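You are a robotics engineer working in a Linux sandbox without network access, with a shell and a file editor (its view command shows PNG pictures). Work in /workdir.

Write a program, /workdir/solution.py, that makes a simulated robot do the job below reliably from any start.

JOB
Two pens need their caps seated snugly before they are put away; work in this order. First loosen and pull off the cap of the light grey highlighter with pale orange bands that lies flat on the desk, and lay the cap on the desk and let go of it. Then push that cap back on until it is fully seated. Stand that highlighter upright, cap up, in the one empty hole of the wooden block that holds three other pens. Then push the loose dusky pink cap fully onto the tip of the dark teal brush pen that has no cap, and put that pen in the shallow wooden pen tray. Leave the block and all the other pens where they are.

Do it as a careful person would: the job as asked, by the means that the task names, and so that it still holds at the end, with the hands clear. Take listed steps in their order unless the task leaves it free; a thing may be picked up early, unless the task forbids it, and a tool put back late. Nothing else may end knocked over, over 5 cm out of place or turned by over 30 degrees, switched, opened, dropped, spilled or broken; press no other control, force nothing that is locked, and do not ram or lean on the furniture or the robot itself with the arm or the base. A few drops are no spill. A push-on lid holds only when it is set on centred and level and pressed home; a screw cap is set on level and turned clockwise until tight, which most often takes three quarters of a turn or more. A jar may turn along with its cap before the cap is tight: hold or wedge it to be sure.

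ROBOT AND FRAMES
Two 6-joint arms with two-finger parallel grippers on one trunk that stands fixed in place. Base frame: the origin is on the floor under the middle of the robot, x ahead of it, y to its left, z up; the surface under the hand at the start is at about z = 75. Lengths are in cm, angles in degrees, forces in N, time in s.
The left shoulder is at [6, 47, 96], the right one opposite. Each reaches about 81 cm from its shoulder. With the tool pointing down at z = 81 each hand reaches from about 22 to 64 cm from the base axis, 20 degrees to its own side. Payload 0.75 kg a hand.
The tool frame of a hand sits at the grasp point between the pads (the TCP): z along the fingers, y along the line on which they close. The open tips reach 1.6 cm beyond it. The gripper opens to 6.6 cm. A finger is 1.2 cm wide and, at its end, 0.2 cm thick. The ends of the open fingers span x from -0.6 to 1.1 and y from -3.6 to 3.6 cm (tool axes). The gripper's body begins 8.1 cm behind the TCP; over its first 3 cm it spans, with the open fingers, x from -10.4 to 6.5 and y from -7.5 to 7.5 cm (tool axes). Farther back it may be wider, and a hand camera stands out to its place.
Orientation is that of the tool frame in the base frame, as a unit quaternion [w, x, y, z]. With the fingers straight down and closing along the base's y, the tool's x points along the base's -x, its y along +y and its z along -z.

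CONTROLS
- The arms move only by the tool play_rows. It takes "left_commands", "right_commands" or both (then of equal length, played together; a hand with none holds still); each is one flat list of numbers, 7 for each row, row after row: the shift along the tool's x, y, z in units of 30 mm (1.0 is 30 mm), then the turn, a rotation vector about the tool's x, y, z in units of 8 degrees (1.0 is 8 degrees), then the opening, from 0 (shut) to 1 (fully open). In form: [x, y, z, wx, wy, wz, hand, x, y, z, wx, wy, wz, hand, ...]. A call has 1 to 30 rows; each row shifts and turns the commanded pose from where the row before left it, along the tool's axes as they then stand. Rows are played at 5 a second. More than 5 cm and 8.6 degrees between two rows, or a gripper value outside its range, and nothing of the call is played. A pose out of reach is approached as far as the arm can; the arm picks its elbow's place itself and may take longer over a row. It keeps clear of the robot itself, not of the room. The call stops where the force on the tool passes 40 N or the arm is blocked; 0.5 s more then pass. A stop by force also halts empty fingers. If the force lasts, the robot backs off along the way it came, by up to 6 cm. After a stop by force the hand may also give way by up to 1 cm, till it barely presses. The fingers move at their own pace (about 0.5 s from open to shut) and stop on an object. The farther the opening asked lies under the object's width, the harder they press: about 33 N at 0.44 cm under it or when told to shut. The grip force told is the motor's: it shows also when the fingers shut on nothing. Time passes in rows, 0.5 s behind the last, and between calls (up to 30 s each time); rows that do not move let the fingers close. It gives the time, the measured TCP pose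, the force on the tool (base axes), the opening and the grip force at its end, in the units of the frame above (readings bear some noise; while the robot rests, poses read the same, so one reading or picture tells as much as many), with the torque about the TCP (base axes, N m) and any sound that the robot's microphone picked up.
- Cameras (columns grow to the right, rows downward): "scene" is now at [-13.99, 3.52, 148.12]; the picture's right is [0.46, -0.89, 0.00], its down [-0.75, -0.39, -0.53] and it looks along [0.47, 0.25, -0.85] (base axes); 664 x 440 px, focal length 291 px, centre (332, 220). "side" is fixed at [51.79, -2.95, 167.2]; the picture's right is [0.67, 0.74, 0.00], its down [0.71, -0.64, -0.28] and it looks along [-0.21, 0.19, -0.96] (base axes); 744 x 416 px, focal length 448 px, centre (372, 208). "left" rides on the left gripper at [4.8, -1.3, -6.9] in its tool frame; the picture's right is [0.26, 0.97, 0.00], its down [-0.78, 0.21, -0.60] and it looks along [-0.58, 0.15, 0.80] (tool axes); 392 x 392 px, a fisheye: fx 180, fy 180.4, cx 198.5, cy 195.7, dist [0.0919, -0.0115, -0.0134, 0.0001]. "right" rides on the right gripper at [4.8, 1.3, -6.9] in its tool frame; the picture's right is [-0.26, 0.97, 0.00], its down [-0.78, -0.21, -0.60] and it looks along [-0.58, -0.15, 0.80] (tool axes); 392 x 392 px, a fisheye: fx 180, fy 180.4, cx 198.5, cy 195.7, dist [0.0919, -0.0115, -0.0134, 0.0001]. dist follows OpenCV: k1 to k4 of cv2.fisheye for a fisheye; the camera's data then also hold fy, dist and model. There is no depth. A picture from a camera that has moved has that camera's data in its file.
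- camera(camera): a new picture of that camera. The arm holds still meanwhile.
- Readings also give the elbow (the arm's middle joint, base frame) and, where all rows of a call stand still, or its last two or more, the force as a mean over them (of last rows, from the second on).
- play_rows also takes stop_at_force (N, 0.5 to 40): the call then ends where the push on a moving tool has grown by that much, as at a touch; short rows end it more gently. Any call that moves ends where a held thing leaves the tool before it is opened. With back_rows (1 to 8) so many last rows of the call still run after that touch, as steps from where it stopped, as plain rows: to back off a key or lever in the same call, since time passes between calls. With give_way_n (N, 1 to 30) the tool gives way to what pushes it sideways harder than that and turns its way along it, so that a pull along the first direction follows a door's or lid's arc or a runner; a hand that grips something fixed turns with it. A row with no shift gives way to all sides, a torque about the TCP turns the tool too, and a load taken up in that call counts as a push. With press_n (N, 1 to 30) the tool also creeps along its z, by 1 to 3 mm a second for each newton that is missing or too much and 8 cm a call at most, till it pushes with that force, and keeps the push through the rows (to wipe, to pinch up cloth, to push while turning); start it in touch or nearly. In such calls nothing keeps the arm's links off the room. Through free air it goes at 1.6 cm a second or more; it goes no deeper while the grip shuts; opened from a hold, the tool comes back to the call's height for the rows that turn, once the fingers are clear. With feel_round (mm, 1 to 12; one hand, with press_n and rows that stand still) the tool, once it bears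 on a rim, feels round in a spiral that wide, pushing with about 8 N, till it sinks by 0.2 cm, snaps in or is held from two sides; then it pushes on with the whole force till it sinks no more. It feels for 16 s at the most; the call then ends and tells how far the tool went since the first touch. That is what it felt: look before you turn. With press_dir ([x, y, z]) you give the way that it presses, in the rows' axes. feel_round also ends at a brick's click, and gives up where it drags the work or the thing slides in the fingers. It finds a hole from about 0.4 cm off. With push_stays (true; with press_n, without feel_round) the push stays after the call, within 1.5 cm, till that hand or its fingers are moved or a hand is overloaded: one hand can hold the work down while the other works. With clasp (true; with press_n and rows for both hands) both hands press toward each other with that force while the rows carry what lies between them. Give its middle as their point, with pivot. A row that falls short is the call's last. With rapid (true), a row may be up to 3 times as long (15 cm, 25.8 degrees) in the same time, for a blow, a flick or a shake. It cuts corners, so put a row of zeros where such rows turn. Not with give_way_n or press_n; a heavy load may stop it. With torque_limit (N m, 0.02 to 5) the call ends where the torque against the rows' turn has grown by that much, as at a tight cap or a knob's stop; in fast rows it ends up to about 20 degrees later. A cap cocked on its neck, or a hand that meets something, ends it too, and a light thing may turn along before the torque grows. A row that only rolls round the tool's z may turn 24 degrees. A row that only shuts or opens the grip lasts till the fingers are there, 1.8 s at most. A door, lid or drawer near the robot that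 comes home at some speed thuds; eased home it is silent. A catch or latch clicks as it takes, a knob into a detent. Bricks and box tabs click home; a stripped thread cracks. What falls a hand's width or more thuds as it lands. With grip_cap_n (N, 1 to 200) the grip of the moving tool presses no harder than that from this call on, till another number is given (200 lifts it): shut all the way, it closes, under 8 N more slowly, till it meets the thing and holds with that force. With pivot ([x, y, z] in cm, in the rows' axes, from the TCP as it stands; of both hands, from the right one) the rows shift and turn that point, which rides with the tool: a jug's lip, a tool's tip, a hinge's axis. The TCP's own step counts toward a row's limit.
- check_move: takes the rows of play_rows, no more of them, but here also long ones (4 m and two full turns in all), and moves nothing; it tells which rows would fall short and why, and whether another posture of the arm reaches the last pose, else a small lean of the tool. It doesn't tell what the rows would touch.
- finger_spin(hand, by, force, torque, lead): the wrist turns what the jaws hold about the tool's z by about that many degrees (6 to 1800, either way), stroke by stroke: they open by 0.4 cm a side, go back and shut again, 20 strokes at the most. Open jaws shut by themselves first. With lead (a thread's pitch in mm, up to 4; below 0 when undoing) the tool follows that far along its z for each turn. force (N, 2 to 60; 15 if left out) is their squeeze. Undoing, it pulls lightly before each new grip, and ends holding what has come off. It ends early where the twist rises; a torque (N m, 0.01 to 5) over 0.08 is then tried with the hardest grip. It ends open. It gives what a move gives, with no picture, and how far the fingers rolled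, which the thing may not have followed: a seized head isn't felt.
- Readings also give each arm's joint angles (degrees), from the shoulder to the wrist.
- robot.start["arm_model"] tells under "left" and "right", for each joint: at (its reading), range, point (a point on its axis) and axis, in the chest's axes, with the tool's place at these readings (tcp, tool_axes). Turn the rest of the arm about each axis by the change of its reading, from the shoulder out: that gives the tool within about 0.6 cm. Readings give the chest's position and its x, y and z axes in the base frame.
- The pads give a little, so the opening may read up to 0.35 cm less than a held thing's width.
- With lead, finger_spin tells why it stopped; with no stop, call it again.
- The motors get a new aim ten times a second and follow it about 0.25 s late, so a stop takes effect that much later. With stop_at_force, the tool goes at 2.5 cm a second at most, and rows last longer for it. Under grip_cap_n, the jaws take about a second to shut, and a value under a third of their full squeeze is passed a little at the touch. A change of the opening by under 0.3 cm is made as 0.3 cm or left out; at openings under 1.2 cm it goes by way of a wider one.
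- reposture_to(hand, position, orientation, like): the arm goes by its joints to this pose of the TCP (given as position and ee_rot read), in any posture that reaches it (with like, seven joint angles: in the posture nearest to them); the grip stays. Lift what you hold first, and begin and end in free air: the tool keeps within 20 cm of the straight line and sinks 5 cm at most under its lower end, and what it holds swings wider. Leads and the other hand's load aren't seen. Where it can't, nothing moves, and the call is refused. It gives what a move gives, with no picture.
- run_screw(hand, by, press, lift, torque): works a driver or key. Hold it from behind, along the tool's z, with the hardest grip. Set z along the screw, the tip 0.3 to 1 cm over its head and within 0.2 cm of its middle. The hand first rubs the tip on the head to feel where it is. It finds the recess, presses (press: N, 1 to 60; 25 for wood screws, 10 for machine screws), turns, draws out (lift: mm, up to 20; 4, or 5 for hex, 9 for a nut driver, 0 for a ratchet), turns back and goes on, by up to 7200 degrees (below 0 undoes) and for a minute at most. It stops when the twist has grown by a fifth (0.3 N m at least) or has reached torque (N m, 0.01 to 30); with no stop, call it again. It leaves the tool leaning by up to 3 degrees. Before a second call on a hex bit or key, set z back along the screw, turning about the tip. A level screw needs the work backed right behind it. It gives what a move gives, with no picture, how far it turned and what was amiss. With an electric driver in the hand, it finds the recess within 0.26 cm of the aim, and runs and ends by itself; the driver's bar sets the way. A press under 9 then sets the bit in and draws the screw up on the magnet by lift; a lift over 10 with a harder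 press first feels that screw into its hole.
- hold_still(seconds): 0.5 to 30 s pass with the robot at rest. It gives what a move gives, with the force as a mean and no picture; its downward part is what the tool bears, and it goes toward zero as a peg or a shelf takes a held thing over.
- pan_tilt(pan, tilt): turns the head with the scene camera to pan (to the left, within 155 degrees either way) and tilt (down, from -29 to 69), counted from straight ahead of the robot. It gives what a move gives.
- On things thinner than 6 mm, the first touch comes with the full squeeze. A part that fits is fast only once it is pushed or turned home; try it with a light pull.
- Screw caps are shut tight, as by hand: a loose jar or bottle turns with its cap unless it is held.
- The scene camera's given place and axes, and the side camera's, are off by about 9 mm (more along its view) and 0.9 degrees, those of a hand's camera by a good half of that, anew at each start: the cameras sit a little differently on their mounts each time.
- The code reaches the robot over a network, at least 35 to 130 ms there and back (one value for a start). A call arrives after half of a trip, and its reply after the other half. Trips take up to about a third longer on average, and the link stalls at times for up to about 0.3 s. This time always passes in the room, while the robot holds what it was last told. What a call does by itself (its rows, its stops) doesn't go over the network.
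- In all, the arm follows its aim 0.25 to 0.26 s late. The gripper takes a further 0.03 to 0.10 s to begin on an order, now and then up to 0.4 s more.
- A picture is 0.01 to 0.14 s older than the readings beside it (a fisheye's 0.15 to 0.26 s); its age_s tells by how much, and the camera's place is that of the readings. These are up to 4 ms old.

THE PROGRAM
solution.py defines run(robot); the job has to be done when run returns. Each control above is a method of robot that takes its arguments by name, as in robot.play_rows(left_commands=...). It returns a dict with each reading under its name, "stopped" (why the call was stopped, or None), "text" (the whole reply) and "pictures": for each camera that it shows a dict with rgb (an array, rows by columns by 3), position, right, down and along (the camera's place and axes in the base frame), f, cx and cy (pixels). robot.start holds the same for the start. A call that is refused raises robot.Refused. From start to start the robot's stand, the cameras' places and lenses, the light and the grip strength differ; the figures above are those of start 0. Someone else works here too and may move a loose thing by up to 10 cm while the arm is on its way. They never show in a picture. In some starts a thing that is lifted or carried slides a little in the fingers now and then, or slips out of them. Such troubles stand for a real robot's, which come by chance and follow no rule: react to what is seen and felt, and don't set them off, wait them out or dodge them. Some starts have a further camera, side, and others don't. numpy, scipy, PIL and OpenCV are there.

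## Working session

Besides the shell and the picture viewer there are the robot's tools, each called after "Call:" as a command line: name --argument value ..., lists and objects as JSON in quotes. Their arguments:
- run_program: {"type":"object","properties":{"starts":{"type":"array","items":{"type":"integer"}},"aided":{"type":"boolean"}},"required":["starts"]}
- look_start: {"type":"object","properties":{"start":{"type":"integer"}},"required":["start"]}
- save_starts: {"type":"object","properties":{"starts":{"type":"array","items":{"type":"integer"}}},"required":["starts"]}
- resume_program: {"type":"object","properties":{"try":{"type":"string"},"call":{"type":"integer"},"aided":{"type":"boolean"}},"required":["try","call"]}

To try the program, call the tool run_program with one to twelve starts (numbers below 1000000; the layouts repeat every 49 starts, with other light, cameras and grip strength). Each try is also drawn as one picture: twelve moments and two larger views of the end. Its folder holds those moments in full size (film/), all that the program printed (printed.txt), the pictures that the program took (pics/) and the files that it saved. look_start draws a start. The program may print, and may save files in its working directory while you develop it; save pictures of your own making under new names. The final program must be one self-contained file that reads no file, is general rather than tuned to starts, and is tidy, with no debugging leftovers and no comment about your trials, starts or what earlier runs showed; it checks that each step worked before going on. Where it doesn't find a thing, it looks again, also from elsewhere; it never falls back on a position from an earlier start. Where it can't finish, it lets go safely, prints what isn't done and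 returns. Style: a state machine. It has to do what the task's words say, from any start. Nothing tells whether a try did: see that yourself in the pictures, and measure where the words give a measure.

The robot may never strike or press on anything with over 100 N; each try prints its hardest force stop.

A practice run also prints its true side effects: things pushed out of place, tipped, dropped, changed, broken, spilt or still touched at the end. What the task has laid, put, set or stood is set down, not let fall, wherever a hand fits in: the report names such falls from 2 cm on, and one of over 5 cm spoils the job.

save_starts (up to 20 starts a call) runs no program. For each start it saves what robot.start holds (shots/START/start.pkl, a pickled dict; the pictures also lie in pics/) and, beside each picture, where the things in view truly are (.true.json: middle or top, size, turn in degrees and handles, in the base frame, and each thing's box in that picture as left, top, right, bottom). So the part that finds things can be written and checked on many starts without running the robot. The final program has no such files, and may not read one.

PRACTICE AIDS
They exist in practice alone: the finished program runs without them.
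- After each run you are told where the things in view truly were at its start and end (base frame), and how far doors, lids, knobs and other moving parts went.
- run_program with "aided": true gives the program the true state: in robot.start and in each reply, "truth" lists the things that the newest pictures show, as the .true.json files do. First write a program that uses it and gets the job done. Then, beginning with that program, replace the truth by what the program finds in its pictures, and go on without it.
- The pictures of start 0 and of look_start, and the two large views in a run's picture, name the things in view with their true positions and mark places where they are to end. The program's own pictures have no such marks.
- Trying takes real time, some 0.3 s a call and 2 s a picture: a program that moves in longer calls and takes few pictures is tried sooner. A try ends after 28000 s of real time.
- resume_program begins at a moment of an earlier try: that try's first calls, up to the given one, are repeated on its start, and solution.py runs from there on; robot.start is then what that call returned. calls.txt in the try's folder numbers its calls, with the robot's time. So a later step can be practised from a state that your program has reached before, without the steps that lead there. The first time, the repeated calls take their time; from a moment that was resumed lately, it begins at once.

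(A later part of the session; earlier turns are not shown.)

```bash
cd /workdir/dev; cat p_work.py p_cap.py
```

```text
# ---------------------------------------------------------------- looking with the hands

HAND_SLACK, HOLD_SLACK = (0.8, 0.8, 0.8, 3, 3, 3), (0.4, 0.08, 0.15, 0, 3, 1.2)
FAR, NEAR, IN_HAND = (1.8, 1.8, 1.2, 0, 4, 5), (0.7, 0.6, 0.6, 0, 3, 3), (0.9, 0.08, 0.2, 0, 5, 1.2)
SURE = 0.55  # the share of its outline that a thing has to show before it is picked up


class Look:
    """Pictures from hand cameras, and the hands and their loads as bodies that the pictures place."""

    def __init__(self, rig, *arms):
        self.hands = {arm: Body(arm.hand, HAND_SLACK) for arm in arms}
        self.views, self.loads, self.sights = {}, {}, []
        for arm in arms:
            picture = rig.robot.camera(camera=arm.side)["pictures"][arm.side]
            self.views[arm] = View(picture, Body(arm.mount, parent=self.hands[arm]))
            for sign in (1, -1):
                self.views[arm].hide(arm.hand.point((FINGER_HULL + EY * arm.width / 2) * [1, sign, 1]))
            if arm.load:
                self.loads[arm] = self.held(arm.load, self.hands[arm])

    @staticmethod
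    def held(thing, hand):
        """A held thing as a body. It may slide in the fingers, but tends to keep the angle at which it was taken."""
        grip = Body(slid(thing.first_hold, thing.first_hold.local(PINCH)[0]), HOLD_SLACK, hand)
        pinched = thing.hold.local(PINCH)[0]
        grip.pose = slid(thing.hold, pinched)
        return Body(slid(HERE, -pinched), parent=grip)

    def add(self, arm, shape, body, seen):
        """Fits all bodies anew, with a shape that shows in one hand's picture as if it were at a pose."""
        sight = Sight(self.views[arm], shape, body)
        sight.measure(seen, 2.5)
        self.sights.append(sight)
        fit(self.sights)

    def see(self, arm, shape, body, slack, least=0.0, name=None):
        """Looks for a shape about its body, and adds it if it shows so well. One with a name has to."""
        score, seen = self.views[arm].climb(shape, body.place(), slack)
        if score >= least:
            self.add(arm, shape, body, seen)
        elif name:
            raise Trouble(f"the {name} does not show where it should be")
        return score >= least

    def see_holder(self, arm, holder, body, slack):
        holder.known = False
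        holder.known = self.see(arm, holder.shape, body, slack, 0.3, holder.name)

    def see_load(self, arm, shape=None):
        return self.see(arm, shape or arm.load.shape, self.loads[arm], IN_HAND, 0.25, arm.load.name)

    def keep(self):
        """Takes over what the pictures have shown of the hands and their holds."""
        for arm, hand in self.hands.items():
            arm.bias = arm.pose.inverse() * hand.pose
            if arm.load:
                arm.load.hold = upright(hand.pose.inverse() * self.loads[arm].place(), -UP)


def calibrate(arm, sightings):
    """Finds how a hand's camera sits on its mount from the fingertips in its pictures: (picture, opening)."""
    slack = (0.5, 0.5, 0.5, 0.3, 0.3, 0.3)
    tool = Body(HERE, slack)
    sights = [Sight(View(picture, Body(arm.mount)), fingertips(width), tool) for picture, width in sightings]
    for sight in sights:
        sight.measure(sight.view.climb(sight.shape, HERE, slack)[1], 2.5)
    fit(sights)
    arm.mount = tool.pose.inverse() * arm.mount


# ---------------------------------------------------------------- picking up and laying down

def hold_for(place, facing, lean):
    """The pose of a rod in a hand that pinches it at a place along it."""
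    axes = grasp_frame(facing * EX, -UP, lean)
    return Pose(place * EX - axes @ PINCH, axes).inverse()


def centred(hold, depth=None):
    """A hold as the shut fingers leave it: midway between them, and maybe at a depth beyond PINCH."""
    pinched = hold.local(PINCH)[0]
    axis = unit(hold.R[:, 0] * [1, 0, 1])
    middle = hold.point(pinched * EX) * [1, 0, 1]
    pose = upright(Pose(middle, np.column_stack([axis, EY, np.cross(axis, EY)])), -UP)
    return slid(pose if depth is None else Pose(PINCH - depth * pose.R[:, 2], pose.R), -pinched)


Pick = namedtuple("Pick", "ease arm hold roll")


class Hands:
    """Picks things up from the desk and lays them down."""

    def __init__(self, rig, desk):
        self.rig, self.desk = rig, desk
        self.chance, self.failures = np.random.default_rng(0), 0

    def whim(self):
        """A little chance in the choice among good ways, so that a step that has failed is tried another way."""
        return 3.0 * min(self.failures, 2) * self.chance.uniform()

    def ease(self, arm, goal, width=None):
        """How well an arm can take a pose: the degrees left to its limits, less where it comes near something."""
        q = arm.chain.posture(goal)
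        if q is None:
            return -90.0
        room = self.rig.room(arm.balls(q, width, loaded=False), but="tray")
        return min(arm.chain.margin(q), 20.0) - 15 * max(0.0, 1.2 - room)

    def plan_pick(self, arm, pose, grasp):
        """The easiest way to pinch a rod that lies at a pose."""
        best = Pick(-np.inf, arm, None, 0)
        for (rank, place), lean, roll in product(enumerate(grasp.places), grasp.leans, (0, 10, -10, 18, -18)):
            cost = 2.0 * rank + 0.25 * (28 - lean) + 0.35 * abs(roll) + self.whim()
            if 20 - cost > best.ease:
                hold, rod = hold_for(place, grasp.facing, lean), rolled(upright(pose, UP), roll)
                ease = min(self.ease(arm, rod.shifted(above * rod.R[:, 2]) * hold.inverse(), width)
                           for above, width in ((0, 2.4), (8, 5.5)))
                worth = min(ease, 8) + 0.2 * ease + 8 - cost
                if ease > 1 and worth > best.ease:
                    best = Pick(worth, arm, hold, roll)
        return best

    @staticmethod
    def match(view, thing):
        """The best match of a thing about its pose, either way round: score, capped, pose as thought, pose as seen."""
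        matches = []
        for capped, turned in product(thing.forms if thing.in_doubt else [thing.capped], (False, True)):
            shape, mark = thing.forms[capped]
            thought = thing.pose.turned(rotation(UP * np.pi * turned), thing.middle)
            score, seen = view.climb(shape, thought, FAR)
            matches.append(((score + view.rate(mark, seen)) / 2 - 0.03 * turned, capped, thought, seen))
        return best_of(matches)

    def recognise(self, arm, thing):
        """From above a thing: checks that it is the right one, and finds how it lies."""
        look = Look(self.rig, arm)
        view = look.views[arm]
        score, capped, thought, seen = self.match(view, thing)
        if score < SURE:
            thing.wrong_places.append(thing.middle)
            if self.desk.find(thing, view, thing.middle):
                score, capped, thought, seen = self.match(view, thing)
        if score < SURE:
            raise Trouble(f"the {thing.name} does not lie where it was seen")
        thing.capped, thing.in_doubt, thing.wrong_places = capped, False, []
        body = Body(thought, (1.0, 1.0, 0.03, 0, 0.5, 4))
        look.add(arm, thing.shape, body, seen)
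        look.keep()
        thing.pose = body.pose
        thing.last_place = thing.middle

    def over(self, thing, pick, above):
        rod = rolled(upright(thing.pose, UP), pick.roll)
        return rod.shifted(above * rod.R[:, 2]) * pick.hold.inverse()

    def hover(self, thing, pick):
        """Goes over a thing and looks. Tells whether it is as it was thought to be."""
        arm, goal, capped = pick.arm, self.over(thing, pick, 8), thing.capped
        self.rig.grip(arm, 5.5)
        self.rig.travel(arm, goal, self.over(thing, pick, 0))
        self.recognise(arm, thing)
        far, turn = goal.gap(self.over(thing, pick, 8))
        in_reach = arm.chain.margin(arm.chain.posture(self.over(thing, pick, 0) * arm.bias.inverse())) > 0
        return far < 3 and turn < 12 and in_reach and capped == thing.capped

    def pinch(self, thing, pick):
        """Comes down on a thing by sight, shuts the fingers with their tips on the desk and lifts it."""
        rig, arm = self.rig, pick.arm
        for above, width in ((3.5, 4.5), (1.3, 2.8)):
            rig.grip(arm, width)
            rig.move({arm: self.over(thing, pick, above)}, 0.25, 2)
            look, body = Look(rig, arm), Body(thing.pose, (0.3, 0.3, 0.03, 0, 0.5, 2))
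            look.see(arm, thing.shape, body, NEAR, 0.45, thing.name)
            look.keep()
            thing.pose = body.pose
        rig.move({arm: self.over(thing, pick, 1.0)}, 0.15, 2)
        rig.move({arm: self.over(thing, pick, -0.1)}, free=False)
        rig.play({arm: [arm.rest(arm.q, -8 * UP)] * 2})
        rig.grip(arm, 0)
        thing.hold = thing.first_hold = centred(arm.hand.inverse() * thing.pose, 0.1)
        thing.pose = None
        if not 0.6 < arm.width < 1.7:
            raise Trouble(f"the fingers missed the {thing.name}")
        arm.load = thing
        rig.move({arm: arm.hand.shifted(4.5 * UP)}, free=False)
        look = Look(rig, arm)
        look.see_load(arm)
        look.keep()

    def any_pick(self, thing):
        """The easiest way for any empty hand to pinch a thing anywhere."""
        shape = thing.shape
        places = shape.centre[0] + np.array([0, -0.25, 0.25, -0.45, 0.45]) * (shape.front - shape.back - 2)
        pick = best_of(self.plan_pick(arm, thing.pose, Grasp(places, facing))
                       for arm in self.rig.arms if not arm.load for facing in (1, -1))
        if pick[0] == -np.inf:
            thing.wrong_places.append(thing.middle)
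            raise Trouble(f"the {thing.name} is out of reach")
        return pick

    def bring_in_reach(self, arm, thing, grasp):
        """Where an arm cannot pinch a thing as it lies, any hand lays it elsewhere."""
        if thing.pose is None:
            raise Trouble(f"the {thing.name} has yet to be found")
        for _ in range(4):
            if self.plan_pick(arm, thing.pose, grasp).hold:
                return
            pick = self.any_pick(thing)
            if self.hover(thing, pick):
                self.pinch(thing, pick)
                self.lay(pick.arm, (arm, grasp))
        raise Trouble(f"the {thing.name} cannot be brought in reach")

    def take(self, arm, thing, grasp=None):
        grasp = grasp or thing.grasp
        for _ in range(4):
            if arm.load is not thing:
                self.bring_in_reach(arm, thing, grasp)
                pick = self.plan_pick(arm, thing.pose, grasp)
                if self.hover(thing, pick):
                    self.pinch(thing, pick)
        if arm.load is not thing:
            raise Trouble(f"the {thing.name} is not as it was seen")

    @staticmethod
    def lose(arm):
        """Notes that an arm's load has left the fingers."""
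        thing, arm.load = arm.load, None
        thing.last_place, thing.in_doubt = (arm.hand * thing.hold).point(thing.shape.centre), True

    def free_place(self, arm, then):
        """A pose on the open desk for an arm's load, from which (arm, grasp) can take it again."""
        thing, other = arm.load, self.rig.other(arm)
        clearance, others, now = self.desk.clearance(), other.balls(other.q), (arm.hand * thing.hold).p
        options = []
        for x, y, turn in product(range(26, 50, 3), range(-30, 50, 3), range(0, 360, 30)):
            pose = slid(level((x, y, DESK + thing.shape.radius), turn), -thing.shape.centre[0])
            room = clearance(thing.balls(pose)).min()
            if room > 3:
                options.append((2 * min(room, 7) - 0.15 * norm(pose.p - now) + self.whim(), pose))
        best = (-np.inf, None)
        for worth, pose in sorted(options, key=lambda option: -option[0]):
            if worth + 20 < best[0] + 4:
                break
            goal = pose * thing.hold.inverse()
            ease = self.ease(arm, goal)
            if ease < 2 or worth + ease < best[0]:
                continue
            crowded = ball_gap(arm.balls(arm.chain.posture(goal)), others) < 3
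            worth += min(ease, self.plan_pick(then[0], pose, then[1]).ease) - 4 * crowded
            best = best_of([best, (worth, pose)])
        if best[1] is None:
            raise Trouble(f"there is no place for the {thing.name}")
        return best[1]

    def lay(self, arm, then=None):
        """Lays an arm's load on the open desk."""
        thing = arm.load
        pose = self.free_place(arm, then or (arm, Grasp((thing.hold.local(PINCH)[0],), np.sign(thing.hold.R[0, 0]))))
        self.rig.travel(arm, pose.shifted(3.5 * UP) * thing.hold.inverse(), pose * thing.hold.inverse())
        self.set_down(arm, pose)
        self.recognise(arm, thing)

    def lay_here(self, arm):
        """Lays an arm's load on whatever is under it."""
        thing = arm.load
        now = arm.hand * thing.hold
        pose = level(np.r_[now.p[:2], DESK + thing.shape.radius], np.degrees(np.arctan2(now.R[1, 0], now.R[0, 0])))
        self.rig.move({arm: Pose(now.p, pose.R) * thing.hold.inverse()}, free=False)
        self.set_down(arm, pose)

    def set_down(self, arm, pose):
        """Lowers an arm's load till it rests near a pose, lets go of it and rises."""
        thing = arm.load
        if not self.rig.touch_down(arm, pose * thing.hold.inverse(), 3.5):
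            raise Trouble(f"nothing bears the {thing.name}")
        lying = arm.hand * thing.hold
        arm.bias = arm.pose.inverse() * arm.hand.shifted(UP * (pose.p[2] - lying.point(thing.shape.centre)[2]))
        thing.pose, arm.load = Pose(np.r_[lying.p[:2], pose.p[2]], pose.R), None
        self.rig.grip(arm, arm.width + 1.2)
        self.rig.move({arm: arm.hand.shifted(3 * UP)}, free=False)
        self.rig.grip(arm, 5.5)
        self.rig.move({arm: arm.hand.shifted(3 * UP)})


# ---------------------------------------------------------------- pulling a cap off and pushing it on

Stance = namedtuple("Stance", "worth roll pose balls")


class Capping:
    """One hand holds a pen and the other its cap, face to face over the desk."""

    def __init__(self, hands, pen, pen_arm):
        self.hands, self.rig, self.pen, self.cap = hands, hands.rig, pen, pen.cap
        self.pen_arm, self.cap_arm = pen_arm, hands.rig.other(pen_arm)

    def poses(self):
        return self.pen_arm.hand * self.pen.hold, self.cap_arm.hand * self.cap.hold

    def misfit(self):
        """The cap's mouth against the pen's shoulder: cm along the pen, cm aside, degrees of tilt."""
        pen, cap = self.poses()
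        mouth = pen.local(cap.p)
        return mouth[0], norm(mouth[1:]), angle_between(pen.R[:, 0], cap.R[:, 0])

    def joined(self):
        """Whether the cap in the one hand may be over the tip in the other."""
        if self.cap_arm.load is not self.cap:
            return False
        gap, aside, _ = self.misfit()
        return -2 < gap < self.pen.tip_length + 1 and aside < 2

    def stances(self, arm, frame, clearance):
        """The ways in which an arm can hold its part on an axis, rated by its ease and the bare desk behind."""
        hold = self.pen.hold if arm is self.pen_arm else self.cap.hold
        for roll in range(-60, 61, 15):
            pose = rolled(frame, roll)
            hand = pose * hold.inverse()
            q = arm.chain.posture(hand)
            margin = arm.chain.margin(q)
            if margin < 3:
                continue
            balls, eye = arm.balls(q, 2.0, loaded=False), (hand * arm.mount).p
            rays = frame.point(np.outer((-2, 1, 4, 7), EX)) - eye
            backdrop = np.minimum(clearance(eye + rays * (DESK - eye[2]) / rays[:, 2:]), 3).mean()
            if height(balls) > 3.5 and self.rig.room(balls) > 1.8:
                yield Stance(1.6 * min(margin, 22) + 0.3 * margin + 6 * backdrop, roll, pose, balls)

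    def plan(self):
        """Poses of pen and cap, joined, that both arms reach well and that their cameras see from two sides."""
        clearance, best = self.hands.desk.clearance(), (-np.inf, None, None)
        for x, y, turn in product((33, 36, 39), range(-20, 5, 6), range(-20, 21, 10)):
            frame = level((x, y, DESK + 9), 90 * self.cap_arm.outward[1] + turn)
            for pen, cap in product(*(self.stances(arm, frame, clearance) for arm in (self.pen_arm, self.cap_arm))):
                askew = abs(abs(pen.roll - cap.roll) - 90)
                worth = pen.worth + cap.worth + min(clearance(frame.p[None])[0], 8) - 0.15 * askew + self.hands.whim()
                if askew < 20 and worth > best[0] and ball_gap(pen.balls, cap.balls) > 1.2:
                    best = (worth, pen.pose, cap.pose)
        if best[1] is None:
            raise Trouble("there is no room for both hands to work")
        return best[1:]

    def clasp(self):
        """The empty hand takes hold of the cap that is on the pen."""
        rig, arm, pen, cap = self.rig, self.cap_arm, self.pen, self.cap
        cap.hold = hold_for(cap.grasp.places[0], cap.grasp.facing, 28)
        pen_pose, cap_pose = self.plan()
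        rig.travel(self.pen_arm, pen_pose * pen.hold.inverse())
        rig.grip(arm, 5.0)
        rig.travel(arm, cap_pose.shifted(7 * cap_pose.R[:, 2]) * cap.hold.inverse())
        for above, width, slack in ((3, 4.5, FAR), (1.2, 3.0, NEAR), (-0.15, 3.0, NEAR), (-0.15, 2.2, NEAR)):
            look = Look(rig, self.pen_arm, arm)
            look.see_load(self.pen_arm)
            look.see(arm, pen.shape, look.loads[self.pen_arm], slack, 0.35, pen.name)
            look.keep()
            seat = upright(self.poses()[0], cap_pose.R[:, 2])
            rig.grip(arm, width)
            rig.move({arm: seat.shifted(above * seat.R[:, 2]) * cap.hold.inverse()}, 0.12, 2)
        rig.grip(arm, 0)
        if not 0.6 < arm.width < 1.7:
            raise Trouble(f"the fingers missed the {cap.name}")
        cap.hold = cap.first_hold = centred(arm.hand.inverse() * self.poses()[0])
        arm.load, pen.capped, pen.in_doubt = cap, False, True

    def observe(self, slack=NEAR, close=True):
        """Both cameras look at both things. Gives the misfit, and whether both cameras saw it."""
        pen_arm, cap_arm = self.pen_arm, self.cap_arm
        look, (pen, cap) = Look(self.rig, pen_arm, cap_arm), self.pen.with_cap_at(self.misfit()[0])
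        look.see_load(pen_arm, pen)
        look.see_load(cap_arm, cap)
        look.see(cap_arm, pen, look.loads[pen_arm], slack, 0.25, self.pen.name)
        from_both_sides = close and look.see(pen_arm, cap, look.loads[cap_arm], slack, 0.3)
        look.keep()
        return *self.misfit(), from_both_sides

    def align(self, gap, free=True):
        """Brings pen and cap into line, the mouth so far from the shoulder. The arm that is more at ease moves."""
        pen, cap = self.poses()
        arm = max(self.rig.arms, key=lambda arm: arm.chain.margin(arm.q))
        own, other = (cap, slid(pen, gap)) if arm is self.cap_arm else (slid(pen, gap), cap)
        goal = arm.hand.turned(turning(own.R[:, 0], other.R[:, 0]), own.p).shifted(other.p - own.p)
        self.rig.move({arm: goal}, 0.1, 3, free)

    def draw_apart(self, stays=None):
        """Draws the cap straight off the tip, starting from poses of the hands."""
        goals = dict(stays or {arm: arm.hand for arm in self.rig.arms})
        goals[self.cap_arm] = goals[self.cap_arm].shifted(self.poses()[0].R[:, 0] * (self.pen.tip_length + 2.5))
        self.rig.move(goals, free=False)

    def pull_off(self):
        rig, axis = self.rig, self.poses()[0].R[:, 0]
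        stays = {arm: arm.hand for arm in rig.arms}
        parted = rig.squeeze({self.pen_arm: -axis, self.cap_arm: axis}, np.arange(2, 21.0),
                             lambda: "pop" in rig.sounds or self.misfit()[0] > 1.2)
        if not parted:
            self.let_go()
            raise Trouble(f"the {self.cap.name} does not come off")
        self.draw_apart(stays)
        if self.observe(close=False)[0] < self.pen.tip_length:
            raise Trouble(f"the {self.cap.name} is not clear of the pen")
        self.pen.in_doubt = False

    def meet(self):
        """Brings pen and cap face to face, the cap a little drawn back, so that its camera sees more of the pen."""
        pen_pose, cap_pose = self.plan()
        goals = {self.pen_arm: pen_pose * self.pen.hold.inverse(), self.cap_arm: cap_pose * self.cap.hold.inverse()}
        mover = max(goals, key=lambda arm: arm.chain.margin(arm.chain.posture(goals[arm])))
        apart = cap_pose.R @ [self.pen.tip_length + 2, 0, 3]
        goals[mover] = goals[mover].shifted(apart if mover is self.cap_arm else -apart)
        for arm in (self.rig.other(mover), mover):
            self.rig.travel(arm, goals[arm])
        self.observe(FAR, False)

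    def thread(self):
        """Slides the cap over the tip by sight: on while they are in line, back where the rim catches."""
        wanted = clear = self.pen.tip_length + 0.7
        over_nib = self.pen.tip[-1][0] + 0.4
        self.pen.in_doubt = True
        for _ in range(30):
            self.align(wanted, free=wanted >= over_nib)
            gap, aside, tilt, from_both_sides = self.observe()
            if gap < (0.7 if wanted > 0.1 else 1.05) and aside < 0.25:
                return
            if aside > 0.4:
                wanted = clear
            elif aside > 0.2 or gap > wanted + 0.45:
                wanted = min(gap + 0.5, clear)
            elif tilt < 2.5 and (wanted < over_nib or aside < 0.12 and from_both_sides):
                wanted = over_nib if wanted > over_nib + 0.3 else max(min(wanted, gap) - 1.2, 0.1)
        raise Trouble(f"the {self.cap.name} does not go over the tip")

    def press(self):
        """Pushes the cap home till it snaps, and leaves it on the pen."""
        rig = self.rig
        for _ in range(3):
            axis = self.poses()[0].R[:, 0]
            snapped = rig.squeeze({self.pen_arm: axis, self.cap_arm: -axis}, np.arange(4, 27.0, 2),
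                                  lambda: "snap" in rig.sounds)
            rig.play({arm: [arm.rest(arm.q)] * 2 for arm in rig.arms})
            if self.observe()[0] < 0.4 and snapped:
                self.let_go()
                self.pen.in_doubt = False
                return
            self.align(0.3, free=False)
        raise Trouble(f"the {self.cap.name} does not snap on")

    def let_go(self):
        """The cap stays on the pen, and its hand withdraws."""
        arm, away = self.cap_arm, self.poses()[1].R @ [0.4, 0, 1]
        arm.load, self.pen.capped = None, True
        self.rig.play({arm: [arm.rest(arm.q)] * 2 for arm in self.rig.arms})
        self.rig.grip(arm, 3.5)
        self.rig.move({arm: arm.hand.shifted(6 * away)}, free=False)
```

```bash
cd /workdir/dev; cat p_put.py p_job.py; cat dbg.py
```

```text
# ---------------------------------------------------------------- putting the pens away

STANDING_GRASP = Grasp((-2.0,), -1, (28, 22))
HOLDER_FAR, HOLDER_NEAR = (1.8, 1.8, 1.2, 3, 3, 5), (0.5, 0.5, 0.5, 2, 2, 2)
HOLDER_SLACK = (0.5, 0.5, 0.02, 0.2, 0.2, 3)


class Standing:
    """One hand stands the highlighter in the block's empty hole while the other one's camera watches from the side."""

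    def __init__(self, hands, arm):
        self.hands, self.rig, self.desk = hands, hands.rig, hands.desk
        self.pen, self.arm, self.watcher = hands.desk.marker, arm, hands.rig.other(arm)
        self.behind = None  # the direction from which the hand comes

    def pen_at(self, above):
        """The pen upright, with its foot so far over the hole's mouth."""
        return Pose(self.desk.mouth() + (above - self.pen.shape.back) * UP, turning(EX, UP))

    def hand_at(self, above, behind):
        return upright(self.pen_at(above), behind) * self.pen.hold.inverse()

    def misfit(self):
        """The pen against the hole: cm that its foot is over the mouth, cm aside at the mouth, degrees of tilt."""
        pen, mouth = self.arm.hand * self.pen.hold, self.desk.mouth()
        foot = pen.point(self.pen.shape.back * EX)
        nearest = pen.point(max(self.pen.shape.back, pen.local(mouth)[0]) * EX)
        return foot[2] - mouth[2], norm((nearest - mouth)[:2]), angle_between(pen.R[:, 0], UP)

    def plan(self):
        def ease(behind):
            return min(self.hands.ease(self.arm, self.hand_at(above, behind), 3.6) for above in (4, 0, -HOLE_DEPTH))

        free_end = self.desk.block.pose.R[:, 0] * np.sign(self.desk.hole)
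        worth, self.behind = best_of((ease(way) + 4 * way @ free_end, way) for way in map(heading, range(0, 360, 10)))
        if worth < 0:
            raise Trouble("the hole is out of reach")

    def watch(self):
        """Takes the other hand's camera to where it sees the hole across the first one's line of sight."""
        arm, best = self.watcher, (-np.inf, None)
        self.plan()
        others = np.vstack([self.arm.balls(self.arm.chain.posture(self.hand_at(above, self.behind)))
                            for above in (4, -HOLE_DEPTH)])
        for turn, spin in product((-110, -95, -80, -65, 65, 80, 95, 110), range(-60, 61, 20)):
            way = rotation(UP * rad(turn)) @ -self.behind * np.cos(rad(38)) - UP * np.sin(rad(38))
            right = unit(np.cross(way, UP))
            axes = np.column_stack([right, np.cross(way, right), way]) @ rotation(UP * rad(spin)) @ rotation(EX * -0.4)
            goal = Pose(self.desk.mouth() + 3 * UP - 20 * way, axes) * arm.mount.inverse()
            ease = self.hands.ease(arm, goal, 6.6)
            if ease > 0:
                balls = arm.balls(arm.chain.posture(goal), 6.6)
                room = min(ball_gap(balls, others), self.rig.room(balls), 5)
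                cost = 0.2 * abs(abs(turn) - 90) + 0.08 * abs(spin) + self.hands.whim()
                best = best_of([best, (ease + 6 * room - cost, goal)])
        if best[1] is None:
            raise Trouble("the hole cannot be watched")
        self.rig.grip(arm, 6.6)
        self.rig.travel(arm, best[1])
        self.observe([arm], HOLDER_FAR)

    def observe(self, arms, slack):
        """Looks at the block, and with the holding hand also at the pen."""
        look, block = Look(self.rig, *arms), self.desk.block
        body = Body(block.pose, HOLDER_SLACK)
        for arm in arms:
            look.see_holder(arm, block, body, slack)
        if self.arm in arms:
            showing = self.pen.above_hole(-self.misfit()[0])
            look.see(self.watcher, showing, look.loads[self.arm], NEAR, 0.25, self.pen.name)
            look.see(self.arm, showing, look.loads[self.arm], (0.2, 0.08, 0.2, 0, 1, 1))
        look.keep()
        block.pose = body.pose
        self.rig.boxes = self.desk.boxes()
        return look

    def insert(self):
        """Lowers the pen into the hole by sight, going on only while it is in line."""
        rig, arm, both = self.rig, self.arm, [self.watcher, self.arm]
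        self.plan()
        rig.travel(arm, self.hand_at(3.5, self.behind).shifted(2.5 * self.behind))
        self.observe(both, HOLDER_FAR)
        wanted = clear = 0.9
        for _ in range(18):
            rig.move({arm: self.hand_at(wanted, self.behind)}, 0.1, 2 if wanted > 0 else 1, wanted > 0)
            self.observe(both, HOLDER_NEAR)
            above, aside, tilt = self.misfit()
            if above < 0.65 - HOLE_DEPTH and aside < 0.5:
                return
            if aside > 0.5 or (wanted < 0 and above > -0.3):
                wanted = clear
            elif wanted < 0 or (aside < 0.12 and tilt < 2.5):
                wanted = max(min(wanted, above) - 2.05, 0.2 - HOLE_DEPTH)
        raise Trouble(f"the {self.pen.name} does not go into the hole")

    def lift_out(self):
        """Lifts the pen clear of the block, if it is in or at the hole."""
        above, aside, _ = self.misfit()
        if above < 2 and aside < 2.5:
            self.rig.move({self.arm: self.arm.hand.shifted((2.5 - above) * UP)}, free=False)

    def let_go(self):
        """Opens the hand, draws it back, and checks that the pen stands."""
        arm = self.arm
        self.rig.play({arm: [arm.rest(arm.q)]})
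        arm.load, self.pen.last_place = None, self.desk.mouth()
        self.rig.grip(arm, 3.6)
        self.rig.move({arm: arm.hand.shifted(6 * self.behind + 2 * UP)}, free=False)
        if not self.stands():
            raise Trouble(f"the {self.pen.name} does not stand in the hole")

    def stands(self):
        """Whether the watching camera shows the pen in the hole, all the way down and with its cap on."""
        view, home = self.observe([self.watcher], HOLDER_NEAR).views[self.watcher], self.pen_at(-HOLE_DEPTH)
        score, pose = view.climb(self.pen.above_hole(HOLE_DEPTH), home, (0.3, 0.2, 0.2, 0, 2, 2))
        return score > 0.4 and norm(pose.p - home.p) < 1.0


class Laying:
    """One hand lays the brush pen on the free part of the tray's floor, by sight of the rim."""

    def __init__(self, hands, arm):
        self.hands, self.rig, self.desk = hands, hands.rig, hands.desk
        self.pen, self.arm, self.tray = hands.desk.brush, arm, hands.desk.tray.pose

    def leeway(self, pose):
        """How far the pen, at a pose in the tray's frame, is from the walls at its ends and from what is beside it."""
        points = self.pen.balls(pose)[:, :2]
        beside = min(points[:, 1].min() - self.desk.lane[0], self.desk.lane[1] - points[:, 1].max())
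        return TRAY_HALF[0] - np.abs(points[:, 0]).max() - 0.5 * abs(pose.R[1, 0]), beside - self.pen.shape.radius

    def plan(self):
        """A pose for the pen in the tray's frame. Lying a little aslant, it has more room at its ends."""
        middle, best = (0, self.desk.lane.mean(), TRAY_FLOOR - TRAY_RIM + self.pen.shape.radius), (-np.inf, None)
        for slant, turn in product(range(-22, 23, 2), (0, 180)):
            pose = slid(level(middle, slant + turn), -self.pen.shape.centre[0])
            ends, beside = self.leeway(pose)
            ease = self.hands.ease(self.arm, self.tray * pose * self.pen.hold.inverse())
            if beside > 0.5 and ease > 1:
                best = best_of([best, (min(ends, beside - 0.2) + 0.01 * ease, pose)])
        if best[1] is None:
            raise Trouble("the tray has no free place in reach")
        return best[1]

    def observe(self, slack):
        look, body = Look(self.rig, self.arm), Body(self.tray, HOLDER_SLACK)
        look.see_holder(self.arm, self.desk.tray, body, slack)
        if self.arm.load:
            look.see_load(self.arm)
        look.keep()
        self.tray = body.pose
        return look

    def lay(self):
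        rig, arm, pen, place = self.rig, self.arm, self.pen, self.plan()
        rig.travel(arm, (self.tray * place).shifted(4.7 * UP) * pen.hold.inverse())
        for above, slack in ((3.0, HOLDER_FAR), (1.8, HOLDER_NEAR), (1.5, HOLDER_NEAR)):
            self.observe(slack)
            rig.move({arm: (self.tray * place).shifted(above * UP) * pen.hold.inverse()}, 0.15, 2)
        self.hands.set_down(arm, self.tray * place)
        if not self.lies_inside():
            raise Trouble(f"the {pen.name} lies on the tray's rim")

    def lies_inside(self):
        """From above the tray: whether the capped pen lies within its walls."""
        pen = self.pen
        look, body = self.observe(HOLDER_NEAR), Body(pen.pose, (1, 1, 0.3, 0, 3, 5))
        look.see(self.arm, pen.shape, body, (1, 1, 0.3, 0, 2, 4), 0.45, pen.name)
        pen.pose = body.pose
        pen.last_place = pen.middle
        return inside(pen.balls(pen.pose)[:, :3], self.tray, TRAY_HALF + 0.2).all()


# ---------------------------------------------------------------- the job

class Job:
    """The state machine. Each state does one step, checks it and names the next state.

    prepare, survey, uncap, lay_cap, recap, stand, clear, survey, cap_brush, put_in_tray, clear, inspect, clear.
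    After any trouble: recover, clear, survey, and on with the first step that is not done.
    """

    STEPS = {"uncap": "pull the cap off the highlighter", "lay_cap": "lay that cap on the desk",
             "recap": "push that cap back on", "stand": "stand the highlighter in the block",
             "cap_brush": "push the pink cap onto the brush pen", "put_in_tray": "put the brush pen in the tray",
             "inspect": "see that the highlighter still stands"}
    TRIES = 6

    def __init__(self, robot):
        self.robot, self.desk = robot, Desk()
        self.rig = Rig(robot, self.desk.boxes())
        self.hands = Hands(self.rig, self.desk)
        self.left, self.right = self.rig.arms
        self.todo, self.failures = list(self.STEPS), Counter()
        self.troubles = (Trouble, robot.Refused, np.linalg.LinAlgError)

    def run(self):
        state = "prepare"
        while state:
            self.hands.failures = self.failures[len(self.todo)]
            try:
                state = getattr(self, state)()
            except self.troubles as trouble:
                print(f"{state}: {trouble}")
                self.failures[len(self.todo)] += 1
                state = "recover" if self.failures[len(self.todo)] < self.TRIES else "give_up"

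    def done(self, step):
        self.todo.remove(step)
        return self.todo[0] if self.todo else "clear"

    def pen(self):
        """The pen that the next step is about."""
        return self.desk.marker if "stand" in self.todo else self.desk.brush

    def views(self):
        """Views of the desk: from the head, turned this way and that, then from the hands."""
        for pan, tilt in ((5, 52), (-15, 60), (25, 60)):
            self.rig.read(self.robot.pan_tilt(pan=pan, tilt=tilt))
            picture = self.robot.camera(camera="scene")["pictures"]["scene"]
            yield View(picture, Body(camera_pose(picture)))
        for arm, y in ((self.right, -12), (self.left, 24), (self.right, 0)):
            self.rig.grip(arm, 6.6)
            self.rig.travel(arm, Pose((36, y, 101), grasp_frame(EX, -UP, 30)))
            yield Look(self.rig, arm).views[arm]
            self.rig.park(arm)

    def prepare(self):
        """Takes the hands out of the head's sight and finds how their cameras sit."""
        start = self.robot.start
        for arm in self.rig.arms:
            self.rig.grip(arm, 6.6)
            self.rig.park(arm)
            calibrate(arm, [(start["pictures"][arm.side], start[arm.side + "_gripper_width"]),
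                            (self.robot.camera(camera=arm.side)["pictures"][arm.side], arm.width)])
        return "survey"

    def survey(self):
        """Finds the block, the tray and the loose things that the next step needs."""
        desk, pen = self.desk, self.pen()
        for thing in desk.things():
            thing.pose = None
        wanted = [pen] if pen.capped or pen.in_doubt else [pen, pen.cap]
        for count, view in enumerate(self.views()):
            if count == 0:
                desk.bare = TopView(view, 0).bare()
            if not desk.find_holders(view):
                continue
            self.rig.boxes = desk.boxes(filled=pen is desk.brush)
            if all([thing.pose or desk.find(thing, view) for thing in wanted]):
                return "examine" if pen.in_doubt else self.todo[0]
        missing = [holder for holder in (desk.block, desk.tray) if not holder.known]
        missing += [thing for thing in wanted if thing.pose is None]
        raise Trouble(f"the {missing[0].name} is not to be seen")

    def examine(self):
        """Looks from close by whether a pen that left the fingers has its cap on."""
        pen = self.pen()
        self.hands.hover(pen, self.hands.any_pick(pen))
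        capping = {"stand": "recap", "put_in_tray": "cap_brush"}.get(self.todo[0])
        if capping and not pen.capped:
            self.todo.insert(0, capping)
        return "clear"

    def uncap(self):
        marker = self.desk.marker
        self.hands.take(self.right, marker)
        if marker.capped:
            capping = Capping(self.hands, marker, self.right)
            capping.clasp()
            capping.pull_off()
        return self.done("uncap")

    def lay_cap(self):
        cap = self.desk.marker.cap
        self.hands.take(self.left, cap)
        self.hands.lay(self.left, (self.left, cap.grasp))
        return self.done("lay_cap")

    def seat_cap(self, pen, arm):
        """Ends with the capped pen in an arm's hand. A cap that may be only loosely on is first taken off."""
        capping, other = Capping(self.hands, pen, arm), self.rig.other(arm)
        if not pen.capped:
            self.hands.bring_in_reach(other, pen.cap, pen.cap.grasp)
        self.hands.take(arm, pen)
        if pen.capped:
            capping.clasp()
            capping.pull_off()
        else:
            self.hands.take(other, pen.cap)
            capping.meet()
        capping.thread()
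        capping.press()

    def recap(self):
        self.seat_cap(self.desk.marker, self.right)
        return self.done("recap")

    def stand(self):
        arm, standing = self.right, Standing(self.hands, self.right)
        if arm.load:
            self.rig.park(self.left)
            self.hands.lay(arm, (arm, STANDING_GRASP))
        self.hands.take(arm, self.desk.marker, STANDING_GRASP)
        standing.watch()
        standing.insert()
        standing.let_go()
        self.done("stand")
        return "clear"

    def cap_brush(self):
        self.seat_cap(self.desk.brush, self.left)
        return self.done("cap_brush")

    def put_in_tray(self):
        self.rig.park(self.right)
        self.hands.take(self.left, self.desk.brush)
        Laying(self.hands, self.left).lay()
        self.done("put_in_tray")
        return "clear"

    def inspect(self):
        """Looks from close by whether the highlighter stands in the block."""
        standing = Standing(self.hands, self.right)
        standing.watch()
        if not standing.stands():
            self.desk.marker.last_place = None
            if "stand" not in self.todo:
                self.todo.insert(0, "stand")
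            raise Trouble("the highlighter does not stand in the block")
        self.done(self.todo[0])
        return "clear"

    def clear(self):
        """Takes the empty hands away from the things and out of the head's sight."""
        self.rig.boxes = self.desk.boxes(filled=True)
        for arm in self.rig.arms:
            self.rig.park(arm)
        if not self.todo:
            return None
        at_hole = self.todo[0] == "inspect" or self.todo[0] == "stand" and self.desk.marker_at_hole()
        return "inspect" if at_hole else "survey"

    def recover(self):
        """Parts what the hands hold from whatever it is in, and lays it on the desk."""
        rig, hands = self.rig, self.hands
        rig.read(self.robot.hold_still(seconds=0.5))
        rig.boxes = self.desk.boxes(filled=True)
        for arm in rig.arms:
            if arm.load and arm.width < 0.4:
                hands.lose(arm)
        for arm in rig.arms:
            if not arm.load:
                rig.withdraw(arm)
            elif isinstance(arm.load, Pen) and Capping(hands, arm.load, arm).joined():
                Capping(hands, arm.load, arm).draw_apart()
            elif arm.load is self.desk.marker:
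                Standing(hands, arm).lift_out()
        for arm in sorted(rig.arms, key=lambda arm: bool(arm.load)):
            if arm.load:
                hands.lay(arm)
            rig.park(arm)
        return "clear"

    def give_up(self):
        """Lets go of what is still held, on the desk, and tells what is left."""
        with suppress(*self.troubles):
            self.recover()
        for arm in self.rig.arms:
            with suppress(*self.troubles):
                if arm.load:
                    self.hands.lay_here(arm)
                self.rig.park(arm)
        print("Not done:", "; ".join(self.STEPS[step] for step in self.todo) or "take the hands away")


def run(robot):
    Job(robot).run()


import pickle, time, traceback, functools, os
np.set_printoptions(precision=2, suppress=True, linewidth=200)
LOG = open('log.txt', 'w')
def say(*a):
    print(*a, file=LOG, flush=True)
class Spy:
    def __init__(s, robot):
        s.r = robot; s.start = robot.start; s.Refused = robot.Refused; s.log = []; s.n = 0; s.last = robot.start; s.truth = {}
        s.upd(robot.start)
    def upd(s, rep):
        for t in rep.get('truth', []): s.truth[t['name']] = dict(t, call=s.n)
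    def __getattr__(s, name):
        def call(**kw):
            rep = getattr(s.r, name)(**kw); s.n += 1
            if 'time' in rep: s.last = rep
            s.upd(rep)
            if rep.get('stopped') or 'heard' in rep.get('text', ''):
                say('  !!', s.n, name, rep.get('stopped'), [l for l in rep['text'].split('\n') if 'heard' in l])
            for l in rep.get('text', '').split('\n'):
                if 'out of reach' in l: say('  !! SHORT', s.n, l.replace('out of reach, approached as far as the arm can', '')[:230])
            return rep
        return call
SPY = None
TRUE = {'highlighter': 'apricot highlighter', "highlighter's cap": 'apricot highlighter cap', 'pink cap': 'rose pen cap', 'brush pen': 'rose brush pen'}
def tru(thing):
    t = SPY.truth.get(TRUE[thing.name])
    return '' if not t or t['call'] < SPY.n - 2 else f"true {t['centre']} y{t['yaw']} t{t['tilt']}"
def fp(p): return f"{p.p} hd {np.degrees(np.arctan2(p.R[1,0],p.R[0,0])):.1f} el {np.degrees(np.arcsin(np.clip(p.R[2,0],-1,1))):.1f}"
def fhold(h):
    c = h.local(PINCH); return f"hold at {c[0]:.2f} y {c[1]:.2f} deep {c[2]:.2f} lean {np.degrees(np.arcsin(abs(h.R[2,0]))):.1f} yaw {np.degrees(np.arcsin(h.R[1,0])):.1f}"
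def draw(view, sights, Z=2):
    im = cv2.resize(np.ascontiguousarray(view.rgb[..., ::-1].astype(np.uint8)), None, fx=Z, fy=Z, interpolation=cv2.INTER_CUBIC)
    for S in sights:
        if S.view is not view: continue
        px = S.outline(S.body.place())[1]
        for p, g in zip(px, np.sqrt(S.weights / S.shape.weight)):
            a = tuple(np.round(((p + .5) * Z - .5) * 16).clip(-1e5, 1e5).astype(int).tolist())
            cv2.circle(im, a, 18, (0, int(255 * min(1, 2 * g)), int(255 * min(1, 2 - 2 * g))), -1, cv2.LINE_AA, 4)
    return im
def dump(look, tag=''):
    os.makedirs('looks', exist_ok=True)
    for arm, v in look.views.items():
        im = draw(v, look.sights); cv2.putText(im, f'{SPY.n} {arm.side} {tag}', (4, 20), 0, .7, (255, 255, 255), 2)
        cv2.imwrite(f'look_{SPY.n:03d}_{arm.side[0]}.jpg', im, [1, 88])
def wrap(cls, name, after=None, before=None):
    f = getattr(cls, name)
    @functools.wraps(f)
    def g(self, *a, **k):
        if before: before(self, *a, **k)
        r = f(self, *a, **k)
        if after: after(self, r, *a, **k)
        return r
    setattr(cls, name, g)
def _keep(look, r):
    dump(look)
    say(f'   look {SPY.n}', [round(S.view.rate(S.shape, S.body.place()), 2) for S in look.sights])
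    for arm in look.hands:
        say(f'      {arm.side[0]} w {arm.width} bias', arm.bias.p, np.degrees(rotation_vector(arm.bias.R)), *((fhold(arm.load.hold), tru(arm.load)) if arm.load else ()))
wrap(Look, 'keep', _keep)
_see = Look.see
def see(self, arm, shape, body, slack, least=0.0, name=None):
    try: return _see(self, arm, shape, body, slack, least, name)
    except Trouble:
        S = Sight(self.views[arm], shape, body); sc = S.view.climb(shape, body.place(), slack)[0]; S.measure(body.place(), 2); self.sights.append(S); dump(self, 'FAIL'); say('   see failed', SPY.n, arm.side, name, round(sc, 2)); raise
Look.see = see
wrap(Rig, 'move', lambda s, r, goals, *a, **k: say(f'   move {SPY.n}', *(f"{arm.side[0]} err {arm.hand.point(PINCH) - g.point(PINCH)} {arm.hand.gap(g)[1]:.1f}deg at {arm.hand.point(PINCH)}" for arm, g in goals.items())))
wrap(Rig, 'travel', lambda s, r, arm, g, *o: say(f'   travel {SPY.n} {arm.side[0]} to', g.point(PINCH), 'err', arm.hand.point(PINCH) - g.point(PINCH), 'margin', round(arm.chain.margin(arm.q)), np.degrees(arm.q).round()))
wrap(Hands, 'recognise', lambda s, r, arm, t: say('  recognised', t.name, t.capped, fp(slid(t.pose, t.shape.centre[0])), tru(t)))
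wrap(Hands, 'pinch', None, lambda s, t, pick: say('  pinch', t.name, pick.arm.side, round(pick.ease, 1), fhold(pick.hold), 'roll', pick.roll))
wrap(Hands, 'free_place', lambda s, r, *a, **k: say('  place', fp(r)))
wrap(Desk, 'find', lambda s, r, t, v, near=None: say('  find', t.name, r, r and fp(slid(t.pose, t.shape.centre[0])), r and round(v.rate(t.shape, t.pose), 2), tru(t)))
wrap(Desk, 'find_block', lambda s, r, v: say('  block', s.block.known and (fp(s.block.pose), s.hole, round(v.rate(s.block.shape, s.block.pose), 2))))
wrap(Desk, 'find_tray', lambda s, r, v: say('  tray', s.tray.known and (s.lane, fp(s.tray.pose), round(v.rate(s.tray.shape, s.tray.pose), 2))))
wrap(Capping, 'plan', lambda s, r: say('  meeting', fp(r[0]), 'ups', r[0].R[:, 2], r[1].R[:, 2]))
def _obs(s, r, *a, **k):
    T = [SPY.truth.get(TRUE[t.name]) for t in (s.pen, s.cap)]
    say('  MISFIT', np.array(r), 'true gap', T[0] and T[1] and round(norm(np.subtract(T[0]['centre'], T[1]['centre'])) + s.pen.forms[False][0].centre[0] - s.cap.shape.centre[0], 2))
wrap(Capping, 'observe', _obs)
wrap(Standing, 'plan', lambda s, r, *a, **k: say('  behind', s.behind))
def _hole(s, look, arms, slack):
    say('  HOLE', s.desk.mouth(), s.arm.load and np.array(s.misfit()), tru(s.pen))
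    if len(arms) == 1:
        home = s.pen_at(-HOLE_DEPTH); shows, pose = look.views[s.watcher].climb(s.pen.above_hole(HOLE_DEPTH), home, (0.3, 0.2, 0.2, 0, 2, 2))
        say('  stands', SPY.n, 'held' if s.arm.load else 'free', round(shows, 2), home.local(pose.p))
wrap(Standing, 'observe', _hole)
wrap(Laying, 'plan', lambda s, r: say('  lane', fp(r), np.array(s.leeway(r))))
wrap(Laying, 'lies_inside', lambda s, r: say('  inside', r, np.array(s.leeway(s.tray.inverse() * s.pen.pose)), tru(s.pen)))
REC = []
_play = Rig.play
def play(self, aims):
    before = {a: (a.q.copy(), a.aim.copy(), a.band(a.q)) for a in aims}
    try: _play(self, aims)
    finally:
        for a, p in aims.items(): REC.append(dict(n=SPY.n, side=a.side, q0=before[a][0], aim0=before[a][1], band=before[a][2], aims=np.array(p), q1=a.q.copy(), load=a.load and a.load.name, path=PATHS.get(a), t=SPY.last['time']))
        PATHS.clear()
Rig.play = play
PATHS = {}
wrap(Rig, 'follow', None, lambda s, paths, free=True: PATHS.update({a: (np.array(p), free) for a, p in paths.items()}))
def snapshot(job):
    robot = job.robot; job.robot = job.rig.robot = None
    try: pickle.dump(job.__dict__, open(f'state_{SPY.n:03d}.pkl', 'wb'))
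    except Exception as e: say('no snapshot', e)
    job.robot = job.rig.robot = robot
for _n in list(Job.STEPS) + ['prepare', 'survey', 'clear', 'examine', 'recover', 'give_up']:
    wrap(Job, _n, None, (lambda n: lambda s: say(f'== {n} call {SPY.n} t {SPY.last["time"]} cpu {time.process_time():.0f}'))(_n))
_init = Trouble.__init__
def _trouble(self, *a):
    _init(self, *a); say('  TROUBLE', SPY.n, *a)
Trouble.__init__ = _trouble
def run(robot):
    global SPY
    SPY = Spy(robot); job = Job(SPY); job.TRIES = int(DEV_TRIES)
    try: job.run()
    except Exception: say(traceback.format_exc()); print(traceback.format_exc()[-600:])
    pickle.dump(REC, open('rec.pkl', 'wb'))
    say('END', SPY.n, SPY.last['time'], job.todo)
```

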